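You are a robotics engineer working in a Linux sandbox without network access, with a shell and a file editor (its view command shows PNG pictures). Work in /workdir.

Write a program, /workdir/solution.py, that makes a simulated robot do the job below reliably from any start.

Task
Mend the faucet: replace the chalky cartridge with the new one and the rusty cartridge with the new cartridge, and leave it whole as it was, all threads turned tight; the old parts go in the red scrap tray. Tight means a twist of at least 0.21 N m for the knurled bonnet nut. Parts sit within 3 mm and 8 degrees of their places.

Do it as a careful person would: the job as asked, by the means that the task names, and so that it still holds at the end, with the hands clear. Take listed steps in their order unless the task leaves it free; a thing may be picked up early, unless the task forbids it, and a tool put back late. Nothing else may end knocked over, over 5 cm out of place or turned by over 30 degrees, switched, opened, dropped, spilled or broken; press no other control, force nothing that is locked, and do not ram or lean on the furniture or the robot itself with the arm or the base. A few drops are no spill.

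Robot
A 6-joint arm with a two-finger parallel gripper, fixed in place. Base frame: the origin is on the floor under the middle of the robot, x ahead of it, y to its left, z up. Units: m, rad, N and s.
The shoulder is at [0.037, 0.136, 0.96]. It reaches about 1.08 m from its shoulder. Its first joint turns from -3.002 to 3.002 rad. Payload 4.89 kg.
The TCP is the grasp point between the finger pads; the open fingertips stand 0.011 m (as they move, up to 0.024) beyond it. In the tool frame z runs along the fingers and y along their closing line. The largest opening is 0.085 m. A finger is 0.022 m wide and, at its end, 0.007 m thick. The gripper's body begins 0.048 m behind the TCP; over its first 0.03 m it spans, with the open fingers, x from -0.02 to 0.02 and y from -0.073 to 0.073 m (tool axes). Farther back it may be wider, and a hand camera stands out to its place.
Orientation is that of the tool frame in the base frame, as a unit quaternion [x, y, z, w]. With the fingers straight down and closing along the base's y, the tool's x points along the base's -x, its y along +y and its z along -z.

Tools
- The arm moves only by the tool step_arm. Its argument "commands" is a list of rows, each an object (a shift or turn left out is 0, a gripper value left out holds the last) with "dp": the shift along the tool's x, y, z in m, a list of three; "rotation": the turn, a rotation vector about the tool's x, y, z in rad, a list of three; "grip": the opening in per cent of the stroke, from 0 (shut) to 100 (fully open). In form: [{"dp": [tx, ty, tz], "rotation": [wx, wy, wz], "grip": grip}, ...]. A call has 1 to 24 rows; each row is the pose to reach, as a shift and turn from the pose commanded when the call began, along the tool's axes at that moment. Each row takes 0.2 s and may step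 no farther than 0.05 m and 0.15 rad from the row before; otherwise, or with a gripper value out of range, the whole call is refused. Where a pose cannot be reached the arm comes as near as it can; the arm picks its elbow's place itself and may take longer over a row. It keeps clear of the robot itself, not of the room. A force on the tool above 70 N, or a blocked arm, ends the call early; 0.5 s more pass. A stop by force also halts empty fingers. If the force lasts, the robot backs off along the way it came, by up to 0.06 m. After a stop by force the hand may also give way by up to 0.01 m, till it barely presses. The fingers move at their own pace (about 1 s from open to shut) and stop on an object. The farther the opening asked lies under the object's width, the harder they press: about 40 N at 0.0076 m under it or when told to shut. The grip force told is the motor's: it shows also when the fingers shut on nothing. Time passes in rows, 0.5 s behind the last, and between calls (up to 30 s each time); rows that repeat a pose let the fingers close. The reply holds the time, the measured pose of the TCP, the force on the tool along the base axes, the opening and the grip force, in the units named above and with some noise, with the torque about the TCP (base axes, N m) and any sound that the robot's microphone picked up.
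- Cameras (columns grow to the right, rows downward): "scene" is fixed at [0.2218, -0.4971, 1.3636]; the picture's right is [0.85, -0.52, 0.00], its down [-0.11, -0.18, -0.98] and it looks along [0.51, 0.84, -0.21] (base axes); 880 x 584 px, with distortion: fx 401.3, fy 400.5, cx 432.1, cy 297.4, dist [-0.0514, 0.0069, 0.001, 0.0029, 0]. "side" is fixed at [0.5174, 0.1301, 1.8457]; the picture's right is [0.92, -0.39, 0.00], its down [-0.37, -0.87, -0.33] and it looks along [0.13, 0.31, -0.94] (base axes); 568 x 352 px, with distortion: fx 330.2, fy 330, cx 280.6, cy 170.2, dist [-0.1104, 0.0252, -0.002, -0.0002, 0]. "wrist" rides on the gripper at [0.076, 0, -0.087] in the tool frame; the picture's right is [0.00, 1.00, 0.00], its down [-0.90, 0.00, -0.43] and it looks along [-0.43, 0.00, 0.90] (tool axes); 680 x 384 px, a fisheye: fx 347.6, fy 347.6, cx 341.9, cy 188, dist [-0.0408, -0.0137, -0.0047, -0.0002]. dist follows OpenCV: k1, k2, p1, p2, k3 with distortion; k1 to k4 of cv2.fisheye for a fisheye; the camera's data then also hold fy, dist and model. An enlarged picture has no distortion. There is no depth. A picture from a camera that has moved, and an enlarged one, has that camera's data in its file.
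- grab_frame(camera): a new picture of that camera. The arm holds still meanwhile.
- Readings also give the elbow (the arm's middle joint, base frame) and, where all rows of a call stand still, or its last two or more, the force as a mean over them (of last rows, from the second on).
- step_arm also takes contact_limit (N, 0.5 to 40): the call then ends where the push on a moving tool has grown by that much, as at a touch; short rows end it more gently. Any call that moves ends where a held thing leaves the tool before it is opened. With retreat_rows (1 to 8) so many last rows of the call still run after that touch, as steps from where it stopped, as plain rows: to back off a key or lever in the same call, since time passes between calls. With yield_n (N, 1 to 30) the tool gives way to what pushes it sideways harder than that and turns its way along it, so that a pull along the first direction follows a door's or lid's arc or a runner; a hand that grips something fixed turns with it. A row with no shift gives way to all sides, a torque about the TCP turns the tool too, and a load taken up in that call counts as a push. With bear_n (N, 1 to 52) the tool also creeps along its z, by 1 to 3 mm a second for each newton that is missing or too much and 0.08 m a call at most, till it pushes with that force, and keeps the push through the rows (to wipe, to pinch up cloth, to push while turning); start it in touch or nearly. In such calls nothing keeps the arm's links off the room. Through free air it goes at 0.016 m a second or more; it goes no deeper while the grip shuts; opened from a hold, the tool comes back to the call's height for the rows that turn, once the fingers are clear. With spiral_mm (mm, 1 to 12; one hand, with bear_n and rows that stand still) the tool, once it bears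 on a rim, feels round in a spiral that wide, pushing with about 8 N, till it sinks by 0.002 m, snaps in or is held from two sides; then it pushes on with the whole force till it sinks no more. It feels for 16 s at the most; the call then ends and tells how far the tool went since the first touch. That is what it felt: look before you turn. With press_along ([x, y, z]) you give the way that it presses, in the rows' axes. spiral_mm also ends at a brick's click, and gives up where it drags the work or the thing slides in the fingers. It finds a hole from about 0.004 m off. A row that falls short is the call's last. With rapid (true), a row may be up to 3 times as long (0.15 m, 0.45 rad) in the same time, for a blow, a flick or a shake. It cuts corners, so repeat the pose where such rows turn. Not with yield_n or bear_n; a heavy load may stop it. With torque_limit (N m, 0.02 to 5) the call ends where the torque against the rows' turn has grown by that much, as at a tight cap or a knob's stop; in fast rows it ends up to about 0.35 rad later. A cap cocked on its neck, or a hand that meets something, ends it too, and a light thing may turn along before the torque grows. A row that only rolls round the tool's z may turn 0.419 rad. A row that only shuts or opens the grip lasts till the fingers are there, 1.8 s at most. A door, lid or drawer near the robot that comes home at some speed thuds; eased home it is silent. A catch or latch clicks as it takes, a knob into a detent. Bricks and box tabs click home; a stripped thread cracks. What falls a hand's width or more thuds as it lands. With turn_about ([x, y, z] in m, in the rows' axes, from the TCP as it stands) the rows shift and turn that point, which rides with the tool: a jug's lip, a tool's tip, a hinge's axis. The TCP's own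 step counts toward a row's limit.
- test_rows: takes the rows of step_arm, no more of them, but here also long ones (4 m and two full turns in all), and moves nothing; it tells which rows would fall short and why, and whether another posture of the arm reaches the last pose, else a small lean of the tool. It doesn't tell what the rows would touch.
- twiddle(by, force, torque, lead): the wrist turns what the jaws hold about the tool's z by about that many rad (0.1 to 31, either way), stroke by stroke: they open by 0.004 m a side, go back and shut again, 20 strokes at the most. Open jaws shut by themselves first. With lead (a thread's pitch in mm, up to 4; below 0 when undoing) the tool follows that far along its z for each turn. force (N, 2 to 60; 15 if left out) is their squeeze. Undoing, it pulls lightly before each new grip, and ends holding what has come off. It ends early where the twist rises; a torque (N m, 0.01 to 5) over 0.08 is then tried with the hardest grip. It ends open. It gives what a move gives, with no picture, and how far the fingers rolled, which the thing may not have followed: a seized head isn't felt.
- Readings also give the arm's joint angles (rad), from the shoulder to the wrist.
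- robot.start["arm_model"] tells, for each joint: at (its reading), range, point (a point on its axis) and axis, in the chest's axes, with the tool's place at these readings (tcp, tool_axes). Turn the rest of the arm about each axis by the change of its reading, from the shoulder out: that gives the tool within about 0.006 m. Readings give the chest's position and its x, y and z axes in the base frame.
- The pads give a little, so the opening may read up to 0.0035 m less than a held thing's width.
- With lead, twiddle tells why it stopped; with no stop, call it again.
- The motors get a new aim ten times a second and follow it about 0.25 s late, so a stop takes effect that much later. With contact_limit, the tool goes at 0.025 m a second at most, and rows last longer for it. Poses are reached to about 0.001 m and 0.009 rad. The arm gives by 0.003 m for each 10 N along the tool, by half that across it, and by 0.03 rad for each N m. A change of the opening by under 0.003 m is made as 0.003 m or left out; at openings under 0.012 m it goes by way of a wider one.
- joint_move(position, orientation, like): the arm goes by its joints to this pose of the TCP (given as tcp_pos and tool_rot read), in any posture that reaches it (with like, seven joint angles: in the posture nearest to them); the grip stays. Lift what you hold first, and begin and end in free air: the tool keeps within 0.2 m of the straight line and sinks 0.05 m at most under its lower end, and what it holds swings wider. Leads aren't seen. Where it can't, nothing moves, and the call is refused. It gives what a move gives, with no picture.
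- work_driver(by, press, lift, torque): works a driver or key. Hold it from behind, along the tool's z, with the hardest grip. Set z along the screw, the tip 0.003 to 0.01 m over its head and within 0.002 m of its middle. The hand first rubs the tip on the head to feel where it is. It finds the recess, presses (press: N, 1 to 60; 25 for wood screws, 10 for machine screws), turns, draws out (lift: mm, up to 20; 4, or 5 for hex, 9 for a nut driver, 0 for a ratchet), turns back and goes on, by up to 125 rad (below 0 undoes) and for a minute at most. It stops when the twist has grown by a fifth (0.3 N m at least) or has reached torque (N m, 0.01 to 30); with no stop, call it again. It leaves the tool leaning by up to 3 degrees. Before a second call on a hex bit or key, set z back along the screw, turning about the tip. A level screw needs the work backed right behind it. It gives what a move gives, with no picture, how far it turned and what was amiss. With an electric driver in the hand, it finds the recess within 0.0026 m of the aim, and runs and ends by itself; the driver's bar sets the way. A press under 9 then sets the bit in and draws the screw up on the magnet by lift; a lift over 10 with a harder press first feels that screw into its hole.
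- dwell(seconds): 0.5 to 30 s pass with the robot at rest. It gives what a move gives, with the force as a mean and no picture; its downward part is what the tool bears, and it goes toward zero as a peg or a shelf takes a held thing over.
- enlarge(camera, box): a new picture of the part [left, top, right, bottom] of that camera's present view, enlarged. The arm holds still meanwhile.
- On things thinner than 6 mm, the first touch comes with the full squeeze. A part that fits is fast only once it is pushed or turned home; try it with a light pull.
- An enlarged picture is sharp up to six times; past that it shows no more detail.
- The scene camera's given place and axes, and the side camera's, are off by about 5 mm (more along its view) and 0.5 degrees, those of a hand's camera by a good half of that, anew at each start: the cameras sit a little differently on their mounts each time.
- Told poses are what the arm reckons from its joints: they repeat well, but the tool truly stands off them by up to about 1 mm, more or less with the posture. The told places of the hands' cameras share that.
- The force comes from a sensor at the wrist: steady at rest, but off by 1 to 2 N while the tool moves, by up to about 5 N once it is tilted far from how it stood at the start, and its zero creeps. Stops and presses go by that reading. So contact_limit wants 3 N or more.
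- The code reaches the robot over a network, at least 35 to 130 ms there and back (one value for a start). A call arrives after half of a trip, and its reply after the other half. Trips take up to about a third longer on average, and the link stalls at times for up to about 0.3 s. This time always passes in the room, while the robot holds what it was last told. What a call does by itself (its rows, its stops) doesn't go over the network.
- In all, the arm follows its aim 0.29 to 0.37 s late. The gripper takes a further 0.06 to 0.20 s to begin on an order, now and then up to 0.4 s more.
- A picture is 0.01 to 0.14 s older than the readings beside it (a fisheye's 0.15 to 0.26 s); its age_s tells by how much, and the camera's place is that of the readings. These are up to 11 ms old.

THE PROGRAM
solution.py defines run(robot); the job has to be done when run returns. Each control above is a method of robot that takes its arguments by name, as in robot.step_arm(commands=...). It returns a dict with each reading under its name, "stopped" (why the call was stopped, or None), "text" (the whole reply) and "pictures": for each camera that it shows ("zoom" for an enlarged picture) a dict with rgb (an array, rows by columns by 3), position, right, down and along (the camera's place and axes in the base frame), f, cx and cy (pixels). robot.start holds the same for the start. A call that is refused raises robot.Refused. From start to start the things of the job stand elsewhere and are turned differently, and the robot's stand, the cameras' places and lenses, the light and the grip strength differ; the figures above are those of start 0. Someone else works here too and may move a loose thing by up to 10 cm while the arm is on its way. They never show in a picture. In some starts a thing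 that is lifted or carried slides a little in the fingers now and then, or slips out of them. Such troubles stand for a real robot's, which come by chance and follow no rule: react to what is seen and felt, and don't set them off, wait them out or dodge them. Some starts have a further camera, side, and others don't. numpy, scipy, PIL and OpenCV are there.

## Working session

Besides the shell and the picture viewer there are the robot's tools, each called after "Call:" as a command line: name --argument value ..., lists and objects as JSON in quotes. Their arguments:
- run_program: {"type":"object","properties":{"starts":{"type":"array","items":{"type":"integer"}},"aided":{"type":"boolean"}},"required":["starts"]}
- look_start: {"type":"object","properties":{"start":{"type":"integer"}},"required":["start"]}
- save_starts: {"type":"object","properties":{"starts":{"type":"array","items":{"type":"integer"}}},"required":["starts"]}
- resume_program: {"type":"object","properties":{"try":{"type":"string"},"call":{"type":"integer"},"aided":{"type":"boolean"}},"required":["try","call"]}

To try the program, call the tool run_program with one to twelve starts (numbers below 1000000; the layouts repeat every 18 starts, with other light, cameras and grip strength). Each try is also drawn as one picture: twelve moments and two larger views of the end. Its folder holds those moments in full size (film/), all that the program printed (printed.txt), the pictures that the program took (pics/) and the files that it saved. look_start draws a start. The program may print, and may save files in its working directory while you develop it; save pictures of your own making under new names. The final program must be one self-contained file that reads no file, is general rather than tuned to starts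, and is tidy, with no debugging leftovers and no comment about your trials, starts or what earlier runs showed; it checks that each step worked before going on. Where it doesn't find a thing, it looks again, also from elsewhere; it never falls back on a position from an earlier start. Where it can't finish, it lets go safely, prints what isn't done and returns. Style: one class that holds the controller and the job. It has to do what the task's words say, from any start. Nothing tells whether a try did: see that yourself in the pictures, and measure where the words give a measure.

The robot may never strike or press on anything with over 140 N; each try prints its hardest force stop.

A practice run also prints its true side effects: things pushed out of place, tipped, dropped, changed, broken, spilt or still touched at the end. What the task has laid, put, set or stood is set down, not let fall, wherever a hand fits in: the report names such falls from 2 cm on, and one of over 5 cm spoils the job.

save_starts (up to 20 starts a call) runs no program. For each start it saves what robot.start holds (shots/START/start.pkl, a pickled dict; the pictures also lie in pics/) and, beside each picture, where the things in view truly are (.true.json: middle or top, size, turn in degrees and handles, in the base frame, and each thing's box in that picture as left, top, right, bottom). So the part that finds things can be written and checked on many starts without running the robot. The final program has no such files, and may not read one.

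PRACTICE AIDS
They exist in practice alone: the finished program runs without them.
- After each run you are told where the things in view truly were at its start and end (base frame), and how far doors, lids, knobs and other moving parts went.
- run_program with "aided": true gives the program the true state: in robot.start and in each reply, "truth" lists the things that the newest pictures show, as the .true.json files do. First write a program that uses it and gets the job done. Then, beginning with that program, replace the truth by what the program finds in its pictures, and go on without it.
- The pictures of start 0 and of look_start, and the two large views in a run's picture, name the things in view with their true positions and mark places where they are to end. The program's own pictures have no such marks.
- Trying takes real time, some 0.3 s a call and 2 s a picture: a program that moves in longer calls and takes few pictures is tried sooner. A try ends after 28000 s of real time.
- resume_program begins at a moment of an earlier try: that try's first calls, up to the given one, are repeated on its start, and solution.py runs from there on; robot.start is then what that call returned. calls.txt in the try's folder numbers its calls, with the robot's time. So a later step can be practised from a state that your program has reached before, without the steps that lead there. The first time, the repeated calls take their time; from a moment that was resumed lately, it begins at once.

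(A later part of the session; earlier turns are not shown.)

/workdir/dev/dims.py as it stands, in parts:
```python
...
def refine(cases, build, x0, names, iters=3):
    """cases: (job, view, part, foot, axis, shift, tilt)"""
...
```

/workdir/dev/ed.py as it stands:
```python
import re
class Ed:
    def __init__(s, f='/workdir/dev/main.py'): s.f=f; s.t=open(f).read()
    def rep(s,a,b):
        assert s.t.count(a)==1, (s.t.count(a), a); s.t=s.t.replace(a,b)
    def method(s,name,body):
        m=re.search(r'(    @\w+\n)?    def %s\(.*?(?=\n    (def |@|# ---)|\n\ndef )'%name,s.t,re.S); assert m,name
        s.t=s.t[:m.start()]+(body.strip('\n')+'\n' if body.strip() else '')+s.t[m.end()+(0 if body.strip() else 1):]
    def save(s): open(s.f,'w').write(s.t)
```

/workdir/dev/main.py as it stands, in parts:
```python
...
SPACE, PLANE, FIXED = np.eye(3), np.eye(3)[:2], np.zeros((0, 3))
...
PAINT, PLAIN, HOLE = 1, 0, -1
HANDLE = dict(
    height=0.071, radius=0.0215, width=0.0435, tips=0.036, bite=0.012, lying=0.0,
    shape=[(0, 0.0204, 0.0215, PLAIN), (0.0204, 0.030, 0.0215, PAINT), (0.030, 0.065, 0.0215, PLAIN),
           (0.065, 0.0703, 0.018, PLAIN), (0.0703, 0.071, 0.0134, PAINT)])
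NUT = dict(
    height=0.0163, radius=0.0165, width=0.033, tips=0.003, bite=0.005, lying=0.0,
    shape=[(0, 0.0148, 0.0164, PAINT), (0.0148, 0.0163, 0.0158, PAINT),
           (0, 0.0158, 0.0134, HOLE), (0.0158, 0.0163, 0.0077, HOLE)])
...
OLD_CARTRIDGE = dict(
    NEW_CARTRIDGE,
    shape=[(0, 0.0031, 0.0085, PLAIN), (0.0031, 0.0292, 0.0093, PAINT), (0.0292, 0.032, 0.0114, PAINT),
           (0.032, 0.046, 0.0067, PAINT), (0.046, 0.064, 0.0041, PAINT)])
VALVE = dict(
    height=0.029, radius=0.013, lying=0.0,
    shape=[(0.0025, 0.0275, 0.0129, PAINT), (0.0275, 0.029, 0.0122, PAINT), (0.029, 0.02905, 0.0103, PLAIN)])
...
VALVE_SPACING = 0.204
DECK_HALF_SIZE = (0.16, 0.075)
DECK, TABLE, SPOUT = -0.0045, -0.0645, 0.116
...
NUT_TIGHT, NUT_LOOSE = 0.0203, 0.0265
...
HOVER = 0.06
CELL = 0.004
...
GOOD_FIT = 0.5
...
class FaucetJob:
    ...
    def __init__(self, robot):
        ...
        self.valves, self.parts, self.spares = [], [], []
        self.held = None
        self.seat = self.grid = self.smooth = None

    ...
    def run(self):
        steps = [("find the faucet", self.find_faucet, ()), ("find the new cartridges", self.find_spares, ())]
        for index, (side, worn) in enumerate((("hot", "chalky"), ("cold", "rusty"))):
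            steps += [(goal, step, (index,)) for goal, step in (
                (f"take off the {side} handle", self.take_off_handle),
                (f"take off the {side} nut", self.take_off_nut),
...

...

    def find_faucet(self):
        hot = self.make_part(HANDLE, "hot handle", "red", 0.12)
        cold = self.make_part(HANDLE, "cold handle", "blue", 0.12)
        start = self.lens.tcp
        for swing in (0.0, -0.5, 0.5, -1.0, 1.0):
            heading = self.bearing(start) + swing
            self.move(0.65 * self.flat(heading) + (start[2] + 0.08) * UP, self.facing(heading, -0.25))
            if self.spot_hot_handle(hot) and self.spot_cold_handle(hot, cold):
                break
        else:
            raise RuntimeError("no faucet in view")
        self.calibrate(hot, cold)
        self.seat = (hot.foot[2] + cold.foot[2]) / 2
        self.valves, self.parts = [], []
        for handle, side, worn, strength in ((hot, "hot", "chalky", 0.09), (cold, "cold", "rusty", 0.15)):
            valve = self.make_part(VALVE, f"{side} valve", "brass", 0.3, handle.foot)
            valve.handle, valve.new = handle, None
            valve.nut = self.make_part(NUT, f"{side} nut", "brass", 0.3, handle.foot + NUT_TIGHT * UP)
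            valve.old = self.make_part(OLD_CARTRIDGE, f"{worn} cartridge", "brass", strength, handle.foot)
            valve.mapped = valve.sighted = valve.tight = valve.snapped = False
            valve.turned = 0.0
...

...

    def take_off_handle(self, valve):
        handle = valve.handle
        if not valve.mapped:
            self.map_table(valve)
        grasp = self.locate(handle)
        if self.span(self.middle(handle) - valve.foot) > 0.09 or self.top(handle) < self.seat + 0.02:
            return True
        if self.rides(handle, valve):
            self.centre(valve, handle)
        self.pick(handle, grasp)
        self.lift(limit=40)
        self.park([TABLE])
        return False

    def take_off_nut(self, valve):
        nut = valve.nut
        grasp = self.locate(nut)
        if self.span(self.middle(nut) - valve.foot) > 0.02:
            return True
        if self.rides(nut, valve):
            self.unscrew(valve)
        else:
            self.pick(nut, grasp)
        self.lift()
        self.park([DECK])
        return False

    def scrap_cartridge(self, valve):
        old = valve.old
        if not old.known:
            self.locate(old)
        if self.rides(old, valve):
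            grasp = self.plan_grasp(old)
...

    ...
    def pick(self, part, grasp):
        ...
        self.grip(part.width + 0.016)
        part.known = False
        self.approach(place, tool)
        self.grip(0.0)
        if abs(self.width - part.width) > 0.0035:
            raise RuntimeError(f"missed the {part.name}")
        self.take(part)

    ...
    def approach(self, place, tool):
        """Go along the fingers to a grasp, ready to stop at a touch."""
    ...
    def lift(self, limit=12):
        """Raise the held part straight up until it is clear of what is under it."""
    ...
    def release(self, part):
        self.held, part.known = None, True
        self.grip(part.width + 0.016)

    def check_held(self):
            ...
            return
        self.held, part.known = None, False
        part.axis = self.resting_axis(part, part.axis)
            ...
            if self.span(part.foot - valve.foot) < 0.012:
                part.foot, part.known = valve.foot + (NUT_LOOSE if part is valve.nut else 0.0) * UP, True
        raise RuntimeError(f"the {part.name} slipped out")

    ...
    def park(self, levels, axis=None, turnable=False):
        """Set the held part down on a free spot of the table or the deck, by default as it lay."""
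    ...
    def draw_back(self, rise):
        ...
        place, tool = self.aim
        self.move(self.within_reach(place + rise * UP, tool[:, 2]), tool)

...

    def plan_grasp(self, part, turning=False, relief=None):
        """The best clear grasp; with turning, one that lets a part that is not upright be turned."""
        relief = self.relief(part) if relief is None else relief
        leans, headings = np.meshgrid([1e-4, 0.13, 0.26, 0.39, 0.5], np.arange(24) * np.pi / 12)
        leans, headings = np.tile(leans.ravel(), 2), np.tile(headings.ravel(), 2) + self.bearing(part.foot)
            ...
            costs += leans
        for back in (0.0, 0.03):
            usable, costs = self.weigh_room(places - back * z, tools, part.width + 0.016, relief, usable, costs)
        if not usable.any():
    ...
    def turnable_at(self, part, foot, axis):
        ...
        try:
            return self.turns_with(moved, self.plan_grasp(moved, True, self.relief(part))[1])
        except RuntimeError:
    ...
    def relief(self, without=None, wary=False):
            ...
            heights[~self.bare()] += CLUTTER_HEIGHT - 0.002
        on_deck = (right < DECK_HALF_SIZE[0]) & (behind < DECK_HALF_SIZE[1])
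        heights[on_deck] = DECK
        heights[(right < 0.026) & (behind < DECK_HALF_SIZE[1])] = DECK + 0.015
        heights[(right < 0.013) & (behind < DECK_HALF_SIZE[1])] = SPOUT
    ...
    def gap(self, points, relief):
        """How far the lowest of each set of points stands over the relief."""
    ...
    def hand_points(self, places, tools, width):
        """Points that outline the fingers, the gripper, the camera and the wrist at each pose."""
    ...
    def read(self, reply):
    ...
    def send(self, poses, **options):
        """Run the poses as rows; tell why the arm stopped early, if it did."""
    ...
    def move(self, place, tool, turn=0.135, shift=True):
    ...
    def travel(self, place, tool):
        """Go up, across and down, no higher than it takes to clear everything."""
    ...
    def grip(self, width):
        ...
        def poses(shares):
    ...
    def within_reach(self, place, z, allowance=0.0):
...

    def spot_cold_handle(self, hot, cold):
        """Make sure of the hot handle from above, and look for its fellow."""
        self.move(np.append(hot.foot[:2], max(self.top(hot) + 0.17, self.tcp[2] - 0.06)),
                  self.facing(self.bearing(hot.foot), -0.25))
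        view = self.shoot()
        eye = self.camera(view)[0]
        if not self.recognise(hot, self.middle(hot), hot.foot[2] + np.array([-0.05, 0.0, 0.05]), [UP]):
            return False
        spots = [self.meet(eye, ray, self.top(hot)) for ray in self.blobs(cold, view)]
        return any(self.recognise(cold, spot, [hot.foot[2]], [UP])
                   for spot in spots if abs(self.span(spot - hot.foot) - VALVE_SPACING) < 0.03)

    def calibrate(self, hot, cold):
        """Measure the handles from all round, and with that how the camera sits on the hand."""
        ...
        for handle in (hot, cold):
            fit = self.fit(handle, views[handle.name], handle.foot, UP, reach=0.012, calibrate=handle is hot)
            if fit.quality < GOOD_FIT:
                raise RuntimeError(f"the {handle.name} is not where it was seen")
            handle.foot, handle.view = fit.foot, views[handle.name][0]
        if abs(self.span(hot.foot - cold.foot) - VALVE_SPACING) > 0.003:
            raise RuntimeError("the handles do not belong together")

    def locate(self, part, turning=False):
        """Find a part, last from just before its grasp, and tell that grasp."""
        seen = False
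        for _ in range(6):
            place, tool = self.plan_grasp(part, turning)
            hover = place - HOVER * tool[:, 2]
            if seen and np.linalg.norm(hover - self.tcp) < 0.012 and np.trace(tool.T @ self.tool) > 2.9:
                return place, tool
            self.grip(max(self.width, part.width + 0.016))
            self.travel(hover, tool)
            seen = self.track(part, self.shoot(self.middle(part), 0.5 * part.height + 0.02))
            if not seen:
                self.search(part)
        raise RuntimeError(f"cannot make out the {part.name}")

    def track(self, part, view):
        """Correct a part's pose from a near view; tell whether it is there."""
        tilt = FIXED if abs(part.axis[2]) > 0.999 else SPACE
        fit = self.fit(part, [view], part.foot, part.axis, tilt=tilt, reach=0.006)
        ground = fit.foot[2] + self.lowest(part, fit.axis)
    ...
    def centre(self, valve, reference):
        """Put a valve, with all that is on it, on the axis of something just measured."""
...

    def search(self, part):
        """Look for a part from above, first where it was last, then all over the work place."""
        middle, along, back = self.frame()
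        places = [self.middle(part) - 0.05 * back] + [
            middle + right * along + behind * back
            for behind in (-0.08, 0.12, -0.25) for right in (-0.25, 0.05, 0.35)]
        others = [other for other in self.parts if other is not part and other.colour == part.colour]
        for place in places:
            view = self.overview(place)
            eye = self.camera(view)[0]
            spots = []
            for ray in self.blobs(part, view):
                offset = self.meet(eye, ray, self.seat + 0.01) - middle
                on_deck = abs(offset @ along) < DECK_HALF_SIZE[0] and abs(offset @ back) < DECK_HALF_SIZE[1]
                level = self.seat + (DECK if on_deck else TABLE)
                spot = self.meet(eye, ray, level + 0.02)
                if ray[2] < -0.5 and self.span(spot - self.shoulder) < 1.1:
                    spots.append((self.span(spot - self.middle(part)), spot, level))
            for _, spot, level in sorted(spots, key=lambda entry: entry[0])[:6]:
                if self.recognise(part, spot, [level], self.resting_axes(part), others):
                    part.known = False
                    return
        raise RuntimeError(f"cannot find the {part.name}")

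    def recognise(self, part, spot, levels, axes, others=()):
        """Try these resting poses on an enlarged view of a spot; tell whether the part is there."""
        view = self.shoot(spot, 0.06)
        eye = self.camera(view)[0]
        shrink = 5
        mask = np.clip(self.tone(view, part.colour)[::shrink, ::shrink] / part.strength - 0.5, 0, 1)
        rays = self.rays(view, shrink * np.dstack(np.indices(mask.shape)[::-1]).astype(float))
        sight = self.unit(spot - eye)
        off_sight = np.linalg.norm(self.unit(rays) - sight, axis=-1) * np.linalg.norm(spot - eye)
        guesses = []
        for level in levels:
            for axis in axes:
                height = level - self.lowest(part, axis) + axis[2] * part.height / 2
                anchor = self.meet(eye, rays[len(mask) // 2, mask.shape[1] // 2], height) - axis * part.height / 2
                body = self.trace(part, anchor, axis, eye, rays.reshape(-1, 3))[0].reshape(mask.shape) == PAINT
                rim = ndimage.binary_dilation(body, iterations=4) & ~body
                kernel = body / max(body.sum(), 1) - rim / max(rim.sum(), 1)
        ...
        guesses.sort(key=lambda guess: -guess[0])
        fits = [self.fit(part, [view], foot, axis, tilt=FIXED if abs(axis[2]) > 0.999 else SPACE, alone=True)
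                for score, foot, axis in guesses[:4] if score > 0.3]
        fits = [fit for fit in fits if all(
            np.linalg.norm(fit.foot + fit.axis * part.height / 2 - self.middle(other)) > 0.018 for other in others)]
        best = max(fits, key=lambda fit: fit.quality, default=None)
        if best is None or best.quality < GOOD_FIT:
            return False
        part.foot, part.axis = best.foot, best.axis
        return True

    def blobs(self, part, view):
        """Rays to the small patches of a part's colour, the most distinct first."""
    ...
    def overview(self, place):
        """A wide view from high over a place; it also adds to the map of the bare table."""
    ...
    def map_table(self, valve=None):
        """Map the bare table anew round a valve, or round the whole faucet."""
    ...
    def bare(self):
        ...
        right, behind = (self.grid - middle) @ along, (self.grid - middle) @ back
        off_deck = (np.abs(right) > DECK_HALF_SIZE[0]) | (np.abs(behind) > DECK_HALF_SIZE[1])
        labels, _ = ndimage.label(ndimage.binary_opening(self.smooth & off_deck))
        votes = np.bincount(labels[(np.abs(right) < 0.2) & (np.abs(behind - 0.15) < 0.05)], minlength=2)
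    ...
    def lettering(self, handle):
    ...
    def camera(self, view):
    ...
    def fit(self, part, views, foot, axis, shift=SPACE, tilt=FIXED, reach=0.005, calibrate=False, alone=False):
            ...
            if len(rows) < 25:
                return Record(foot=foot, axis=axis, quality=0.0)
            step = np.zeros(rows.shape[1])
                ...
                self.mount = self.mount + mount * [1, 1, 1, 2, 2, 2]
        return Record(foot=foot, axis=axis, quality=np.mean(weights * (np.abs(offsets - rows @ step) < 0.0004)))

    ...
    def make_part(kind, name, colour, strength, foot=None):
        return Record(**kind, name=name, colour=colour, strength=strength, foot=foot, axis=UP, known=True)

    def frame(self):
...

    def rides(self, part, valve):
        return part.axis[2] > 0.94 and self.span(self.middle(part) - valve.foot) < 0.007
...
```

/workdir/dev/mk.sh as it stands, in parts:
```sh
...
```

```bash
cd /workdir/dev && cat > d2.py <<'E'
from dims import *
import re
UP=M.UP; P,L=M.PAINT,M.PLAIN; cs=[]
r=Run('017_start0'); j=r.job; h=j.make_part(M.HANDLE,'h','red',.12)
for n in (282,278): cs.append([j,r.view(n),h,np.array([0.6235,0.6082,0.782]),j.unit(np.array([-.8334,.5526,0])),M.PLANE,UP[None]])
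for name in ('017_start0','017_start3','017_start14'):
    r=Run(name); j=r.job; k=0
    for l in open(r.d+'/log.txt'):
        m=re.match(r'fit: \[(\d+)\] (hot|cold) handle q(0.9\d) \[(.*?)\] \[0. 0. 1.\]',l)
        if m and int(m[1])>40:
            f=np.array(m[4].split(),float); k+=1
            if k%4==0:
                f[2]=.8245 if f[2]>.8 else .76
                cs.append([j,r.view(int(m[1])),j.make_part(M.HANDLE,'h','red' if m[2]=='hot' else 'blue',.12),f,UP,M.PLANE,M.FIXED])
cs=cs[:2]*2+cs[2:]; cs=[list(c) for c in cs]
b=lambda r1,r3,b0,b1,rb,c0,h,rc,r2:[(0,b0,rb,L),(b0,b1,rb,P),(b1,.045,r1,L),(.045,.065,r3,L),(.065,c0,r2,L),(c0,h,rc,P)]
refine(cs,b,[21.2,21.5,20.2,29.1,21.5,69.7,71,13.4,17],'r1 r3 b0 b1 rb c0 h rc r2'.split(),3)
E
python3 d2.py | sed 's/np.float64//g'
```

```text
start [1.   0.99 1.   0.99 0.88 0.89 0.9  0.82 0.87 0.82 0.79 0.84 0.82 0.86]
{'r1': (21.6), 'r3': (21.1), 'b0': (20.2), 'b1': (29.1), 'rb': (21.65), 'c0': (69.55), 'h': (71.15), 'rc': (13.4), 'r2': (17.8)} -0.822 [1.   0.99 1.   0.99 0.97 0.94 0.96 0.85 0.89 0.96 0.96 0.94 0.95 0.95]
{'r1': (21.6), 'r3': (20.57), 'b0': (20.2), 'b1': (29.1), 'rb': (21.65), 'c0': (69.45), 'h': (71.15), 'rc': (13.4), 'r2': (18.33)} -0.826 [1.   0.99 1.   0.99 0.97 0.94 0.96 0.85 0.89 0.96 0.96 0.94 0.95 0.95]
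{'r1': (21.6), 'r3': (20.37), 'b0': (20.2), 'b1': (29.1), 'rb': (21.58), 'c0': (69.53), 'h': (71.15), 'rc': (13.48), 'r2': (17.93)} -0.829 [1.   0.99 1.   0.99 0.99 0.95 0.97 0.84 0.91 0.99 0.97 0.96 0.97 0.97]
```

```bash
cd /workdir/dev && for s in 3 5 7 14; do dev=../runs/017_start$s/log.txt; grep -A1 -B2 "^unscrew\|^tighten" $dev | grep "^fit" | sed -n '2~2p' | cut -c1-100; done; python3 - <<'E'
from ed import Ed
e=Ed()
e.rep('''    shape=[(0, 0.0204, 0.0215, PLAIN), (0.0204, 0.030, 0.0215, PAINT), (0.030, 0.065, 0.0215, PLAIN),
           (0.065, 0.0703, 0.018, PLAIN), (0.0703, 0.071, 0.0134, PAINT)])''','''    shape=[(0, 0.0202, 0.0215, PLAIN), (0.0202, 0.0291, 0.0215, PAINT), (0.0291, 0.063, 0.0215, PLAIN),
           (0.063, 0.0695, 0.018, PLAIN), (0.0695, 0.0711, 0.0134, PAINT)])''')
e.method('find_faucet','''
    def find_faucet(self):
        handles = self.find_handles()
        self.seat = np.mean([handle.foot[2] for handle in handles])
        for handle, side, worn, strength in zip(handles, ("hot", "cold"), ("chalky", "rusty"), (0.09, 0.15)):
            valve = self.make_part(VALVE, f"{side} valve", "brass", 0.3, handle.foot)
            valve.handle, valve.new = handle, None
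            valve.nut = self.make_part(NUT, f"{side} nut", "brass", 0.3, handle.foot + NUT_TIGHT * UP)
            valve.old = self.make_part(OLD_CARTRIDGE, f"{worn} cartridge", "brass", strength, handle.foot)
            valve.mapped = valve.opened = valve.sighted = valve.tight = valve.snapped = False
            valve.turned = 0.0
            self.valves.append(valve)
            self.parts += [valve, handle, valve.nut, valve.old]
        for handle in handles:
            handle.word = self.lettering(handle)
        steps = np.arange(-0.6, 0.6, CELL)
        self.grid = np.stack(np.meshgrid(steps, steps, 0.0, indexing="ij"), -1)[:, :, 0] + self.frame()[0]
        self.smooth = np.zeros(self.grid.shape[:2], bool)
        return True
''')
e.method('spot_hot_handle','''
    def find_handles(self):
        """Look round from on high for the faucet's two handles, and measure them."""
        hot = self.make_part(HANDLE, "hot handle", "red", 0.12)
        cold = self.make_part(HANDLE, "cold handle", "blue", 0.12)
        start = self.lens.tcp
        self.move(self.within_reach(np.append(self.aim[0][:2], start[2]), self.aim[1][:, 2]), self.aim[1])
        for swing in (0.0, -0.5, 0.5, -1.0, 1.0):
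            heading = self.bearing(start) + swing
            self.move(0.65 * self.flat(heading) + (start[2] + 0.08) * UP, self.facing(heading, -0.25))
            if self.spot_hot_handle(hot) and self.spot_cold_handle(hot, cold):
                self.calibrate(hot, cold)
                return hot, cold
        raise RuntimeError("no faucet in view")

    def spot_hot_handle(self, hot):
        """Look for a red-capped handle, at any height, from where the hand is."""
        view = self.shoot()
        self.balance(view.rgb.reshape(-1, 3))
        eye = self.camera(view)[0]
        levels = eye[2] - 0.3 * 1.12 ** np.arange(7)
        spots = [self.meet(eye, ray, eye[2] - 0.4) for ray in self.blobs(hot, view) if ray[2] < -0.65]
        return any(self.adopt(hot, self.recognise(hot, spot, levels, [UP])) for spot in spots[:4])
''')
e.method('spot_cold_handle','''
    def spot_cold_handle(self, hot, cold):
        """Make sure of the hot handle from above, and look for its fellow."""
        tool = self.facing(self.bearing(hot.foot), -0.25)
        self.move(self.within_reach(np.append(hot.foot[:2], self.top(hot) + 0.2), tool[:, 2]), tool)
        view = self.shoot()
        eye = self.camera(view)[0]
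        if not self.adopt(hot, self.recognise(hot, self.middle(hot), hot.foot[2] + np.array([-0.05, 0, 0.05]), [UP])):
            return False
        spots = [self.meet(eye, ray, self.top(hot)) for ray in self.blobs(cold, view)]
        return any(self.adopt(cold, self.recognise(cold, spot, [hot.foot[2]], [UP]))
                   for spot in spots if abs(self.span(spot - hot.foot) - VALVE_SPACING) < 0.03)
''')
e.rep('''            fit = self.fit(handle, views[handle.name], handle.foot, UP, reach=0.012, calibrate=handle is hot)
            if fit.quality < GOOD_FIT:
                raise RuntimeError(f"the {handle.name} is not where it was seen")
            handle.foot, handle.view = fit.foot, views[handle.name][0]
''','''            fit = self.fit(handle, views[handle.name], handle.foot, UP, reach=0.012, calibrate=handle is hot)
            if not self.adopt(handle, [fit]):
                raise RuntimeError(f"the {handle.name} is not where it was seen")
''')
e.method('locate','''
    def locate(self, part, turning=False):
        """Find a part, last from just before its grasp, and tell that grasp."""
        seen = False
        for _ in range(6):
            if part.lost:
                self.search(part)
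            part.lost = True
            place, tool = self.plan_grasp(part, turning)
            part.lost = False
            hover = place - HOVER * tool[:, 2]
            if seen and np.linalg.norm(hover - self.tcp) < 0.012 and np.trace(tool.T @ self.tool) > 2.9:
                return place, tool
            self.grip(max(self.width, part.width + 0.016))
            self.travel(hover, tool)
            seen = self.track(part)
            part.lost = not seen
        raise RuntimeError(f"cannot make out the {part.name}")
''')
e.method('track','''
    def track(self, part):
        """Correct a part's pose from a near view, if it can on the same ground; tell whether it is there."""
        views = [self.shoot(self.middle(part), 0.5 * part.height + 0.02)]
        free = self.fit(part, views, part.foot, part.axis, tilt=self.tilts(part.axis), reach=0.006)
        free.quality -= 0.12
        return self.adopt(part, [free, self.fit(part, views, part.foot, part.axis, PLANE, UP[None], reach=0.006)])

    @staticmethod
    def adopt(part, fits):
        """Give a part the pose of the best of these fits, if that is good enough."""
        best = max(fits, key=lambda fit: fit.quality, default=None)
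        if best is None or best.quality < GOOD_FIT:
            return False
        part.foot, part.axis, part.view, part.lost = best.foot, best.axis, best.views[0], False
        return True
''')
e.method('search','''
    def search(self, part):
        """Look for a part from above, first where it was last, then all over the work place."""
        middle, along, back = self.frame()
        places = [self.middle(part) - 0.05 * back] + [
            middle + right * along + behind * back
            for behind in (-0.08, 0.12, -0.25) for right in (-0.25, 0.05, 0.35)]
        others = [other for other in self.parts if other is not part and other.colour == part.colour]
        for place in places:
            sightings = [self.recognise(part, spot, [level], self.resting_axes(part))
                         for spot, level in self.spots(part, self.overview(place))[:7]]
            sightings = [fits for fits in sightings if fits and all(
                np.linalg.norm(fits[0].middle - self.middle(other)) > 0.018 for other in others)]
            for fits in sorted(sightings, key=lambda fits: -fits[0].quality):
                if self.confirm(part, fits):
                    return
        raise RuntimeError(f"cannot find the {part.name}")

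    def spots(self, part, view):
        """Places of a part's colour, each with the level of the ground there, the nearest to the part first."""
        eye = self.camera(view)[0]
        spots = []
        for ray in self.blobs(part, view):
            level = self.seat + (DECK if self.over_deck(self.meet(eye, ray, self.seat + 0.01)) else TABLE)
            spot = self.meet(eye, ray, level + 0.02)
            if ray[2] < -0.5 and self.span(spot - self.shoulder) < 1.1:
                spots.append((spot, level))
        return sorted(spots, key=lambda entry: self.span(entry[0] - self.middle(part)))

    def confirm(self, part, fits):
        """Look at a find along its length too; the two views settle its height and which end is which."""
        point = fits[0].middle
        way = self.unit(fits[0].axis * [1, 1, 0] + 0.1 * self.flat(self.bearing(point) + 1.2))
        way *= np.sign(way @ self.flat(self.bearing(point)))
        tool = self.facing(np.arctan2(way[1], way[0]))
        place = np.append((point - 0.05 * way)[:2], max(point[2] + 0.13, self.seat + SPOUT + 0.035))
        self.travel(self.within_reach(place, tool[:, 2]), tool)
        view = self.shoot(point, 0.5 * part.height + 0.025)
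        return self.adopt(part, [self.fit(part, [view] + fit.views, fit.foot, fit.axis, tilt=self.tilts(fit.axis),
                                          reach=0.008, alone=True) for fit in fits])
''')
e.rep('''    def recognise(self, part, spot, levels, axes, others=()):
        """Try these resting poses on an enlarged view of a spot; tell whether the part is there."""''','''    def recognise(self, part, spot, levels, axes):
        """Try these resting poses on an enlarged view of a spot; tell the likely fits, the best first."""''')
e.rep('''        fits = [self.fit(part, [view], foot, axis, tilt=FIXED if abs(axis[2]) > 0.999 else SPACE, alone=True)
                for score, foot, axis in guesses[:4] if score > 0.3]
        fits = [fit for fit in fits if all(
            np.linalg.norm(fit.foot + fit.axis * part.height / 2 - self.middle(other)) > 0.018 for other in others)]
        best = max(fits, key=lambda fit: fit.quality, default=None)
        if best is None or best.quality < GOOD_FIT:
            return False
        part.foot, part.axis = best.foot, best.axis
        return True
''','''        fits = [self.fit(part, [view], foot, axis, tilt=self.tilts(axis), alone=True)
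                for score, foot, axis in guesses[:6] if score > 0.3]
        return sorted([fit for fit in fits if fit.quality > 0.8 * GOOD_FIT], key=lambda fit: -fit.quality)
''')
e.rep("return Record(foot=foot, axis=axis, quality=0.0)","return Record(foot=foot, axis=axis, middle=middle, views=views, quality=0.0)")
e.rep("        return Record(foot=foot, axis=axis, quality=np.mean(weights * (np.abs(offsets - rows @ step) < 0.0004)))",
"""        quality = np.mean(weights * (np.abs(offsets - rows @ step) < 0.0004))
        return Record(foot=foot, axis=axis, middle=middle, views=views, quality=quality)""")
e.rep("foot=foot, axis=UP, known=True)","foot=foot, axis=UP,\n                      lost=False, tried=[])")
e.rep('''    def rides(self, part, valve):''','''    def over_deck(self, points):
        middle, along, back = self.frame()
        return (np.abs((points - middle) @ np.column_stack([along, back])) < DECK_HALF_SIZE).all(-1)

    @staticmethod
    def tilts(axis):
        """About which axes a part may be found turned: one that stands on an end stands straight."""
        return FIXED if abs(axis[2]) > 0.999 else SPACE

    def rides(self, part, valve):''')
e.rep('''        on_deck = (right < DECK_HALF_SIZE[0]) & (behind < DECK_HALF_SIZE[1])
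        heights[on_deck] = DECK
''','''        heights[self.over_deck(self.grid)] = DECK
''')
e.rep('''        off_deck = (np.abs(right) > DECK_HALF_SIZE[0]) | (np.abs(behind) > DECK_HALF_SIZE[1])
        labels, _ = ndimage.label(ndimage.binary_opening(self.smooth & off_deck))''','''        labels, _ = ndimage.label(ndimage.binary_opening(self.smooth & ~self.over_deck(self.grid)))''')
e.method('take_off_handle','''
    def take_off_handle(self, valve):
        handle = valve.handle
        if not valve.mapped:
            self.map_table(valve)
        if not valve.opened:
            self.check_faucet(valve)
        grasp = self.locate(handle)
        if self.span(self.middle(handle) - valve.foot) > 0.09 or self.top(handle) < self.seat + 0.02:
            return True
        self.pick(handle, grasp)
        valve.opened = True
        self.lift(limit=40)
        self.park([TABLE])
        return False

    def check_faucet(self, valve):
        """Put a valve on its handle's axis; if the whole faucet has been moved, find it anew."""
        place, tool = self.plan_grasp(valve.handle)
        self.travel(place - HOVER * tool[:, 2], tool)
        if self.track(valve.handle) and self.rides(valve.handle, valve):
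            return self.centre(valve, valve.handle)
        valve.handle.foot, valve.mapped = valve.foot, False
        for either, handle in zip(self.valves, self.find_handles()):
            self.centre(either, handle)
        raise RuntimeError("the faucet has been moved")
''')
e.rep('''        if not old.known:
            self.locate(old)
''','''        if old.lost or old.tried:
            self.locate(old)
''')
e.rep('''        part.known = False
        self.approach(place, tool)
        self.grip(0.0)
        if abs(self.width - part.width) > 0.0035:
            raise RuntimeError(f"missed the {part.name}")
''','''        part.tried.append(tool)
        self.approach(place, tool)
        self.grip(0.0)
        if abs(self.width - part.width) > 0.0035:
            raise RuntimeError(f"missed the {part.name}")
        part.tried.clear()
''')
e.rep("self.held, part.known = None, True","self.held = None")
e.rep("self.held, part.known = None, False","self.held, part.lost = None, True")
e.rep("part.foot, part.known = valve.foot + (NUT_LOOSE if part is valve.nut else 0.0) * UP, True","part.foot, part.lost = valve.foot + (NUT_LOOSE if part is valve.nut else 0.0) * UP, False")
e.rep('''    def plan_grasp(self, part, turning=False, relief=None):
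        """The best clear grasp; with turning, one that lets a part that is not upright be turned."""
        relief = self.relief(part) if relief is None else relief
''','''    def plan_grasp(self, part, turning=False):
        """The best clear grasp; with turning, one that lets a part that is not upright be turned."""
        relief = self.relief(part)
''')
e.rep('''        for back in (0.0, 0.03):
''','''        for tool in part.tried:
            costs += 0.5 * (np.abs(y @ tool[:, 1]) > 0.9) * (z @ tool[:, 2] > 0.98)
        costs += 0.3 * (self.gap(self.hand_points(places, tools, part.width + 0.016), self.relief(part, True)) < 0)
        for back in (0.0, 0.03):
''')
e.rep("self.plan_grasp(moved, True, self.relief(part))[1]","self.plan_grasp(moved, turning=True)[1]")
e.rep('''        self.move(self.within_reach(place + rise * UP, tool[:, 2]), tool)''','''        if place[2] < self.lens.tcp[2]:
            self.move(self.within_reach(place + rise * UP, tool[:, 2]), tool)''')
e.save()
E
grep -n "known" main.py; cat > inj.py <<'E'
LIMIT=2200
import random as _rd
def scenario(job, px):
    """drops things on purpose while they are carried, to practise the recovery"""
    rnd = _rd.Random(int(abs(px.start['tcp_pos'][0]) * 1e4) + globals().get('SEED', 0)); send = job.send; count = {}
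    def lossy(poses, **o):
        p = job.held
        if p is not None and not o and len(poses) > 6 and job.span(poses[-1][0] - job.aim[0]) > 0.04 and count.get(p.name, 0) < MAXD and rnd.random() < PROB.get(p.name.split()[-2 if 'cartridge' in p.name else -1], 0):
            count[p.name] = count.get(p.name, 0) + 1
            k = rnd.randrange(1, min(len(poses) - 3, 22)); start, axes = job.aim
            rows = [{"dp": ((a - start) @ axes).tolist(), "rotation": Rotation.from_matrix(axes.T @ b).as_rotvec().tolist()} for a, b in poses[:k + 2]]
            for r in rows[k:]: r['grip'] = min(100, (p.width + 0.012) / 0.085 * 100)
            job.read(px.step_arm(commands=rows)); job.aim = poses[k + 1]
            px.dwell(seconds=1.0); job.grip(0.0); print('INJECTED drop', p.name, poses[k][0].round(3))
            job.aim = job.tcp, job.tool
            return 'the held thing left the tool'
        return send(poses, **o)
    job.send = lossy
    job.run()
E
cat > p.py <<'E'
PROB=dict(handle=.4,nut=.4,new=.35,chalky=.5,rusty=.5); MAXD=1; SEED=0
E
./mk.sh dev/inj.py dev/p.py; python3 -m pyflakes main.py 2>/dev/null
```

```text
fit: [61] hot nut q0.80 [0.2026 0.6982 0.844 ] [0. 0. 1.] err[ 0.6  0.2 -0.9]
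fit: [193] hot nut q0.81 [0.2024 0.6981 0.8502] [0. 0. 1.] err[ 1.4  0.1 -0.7]
fit: [323] cold nut q0.79 [0.3479 0.5549 0.8435] [0. 0. 1.] err[ 0.9 -0.1 -1.3]
fit: [455] cold nut q0.81 [0.3479 0.5546 0.8497] [0. 0. 1.] err[ 0.9  0.6 -1.1]
fit: [64] hot nut q0.76 [0.5726 0.3879 0.8441] [0. 0. 1.] err[ 0.6  0.9 -0.8]
fit: [227] hot nut q0.80 [0.572  0.3876 0.8503] [0. 0. 1.] err[-0.   0.6 -0.6]
fit: [370] cold nut q0.79 [0.7544 0.2957 0.8444] [0. 0. 1.] err[ 0.4  0.7 -0.5]
fit: [515] cold nut q0.77 [0.7541 0.2951 0.8506] [0. 0. 1.] err[ 0.1  0.1 -0.3]
fit: [64] hot nut q0.80 [0.2649 0.6884 0.846 ] [0. 0. 1.] err[0.9 0.4 1.2]
fit: [237] hot nut q0.82 [0.2646 0.6886 0.8522] [0. 0. 1.] err[0.6 0.6 1.4]
fit: [378] cold nut q0.81 [0.4057 0.5407 0.8461] [0. 0. 1.] err[0.7 0.7 1.2]
fit: [520] cold nut q0.79 [0.4054 0.5407 0.8523] [0. 0. 1.] err[0.4 0.7 1.4]
fit: [60] hot nut q0.78 [ 0.7467 -0.1015  0.8458] [0. 0. 1.] err[ 0.7 -0.5  0.9]
fit: [191] hot nut q0.77 [ 0.7463 -0.1013  0.852 ] [0. 0. 1.] err[ 0.3 -1.3  1.1]
fit: [327] cold nut q0.69 [ 0.7358 -0.3053  0.8451] [0. 0. 1.] err[ 0.8 -1.3  0.3]
fit: [456] cold nut q0.73 [ 0.7355 -0.3065  0.8513] [0. 0. 1.] err[ 0.5 -1.5  0.5]
641:        """The height of everything known over the grid; when wary, all that is not bare is clutter."""
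```

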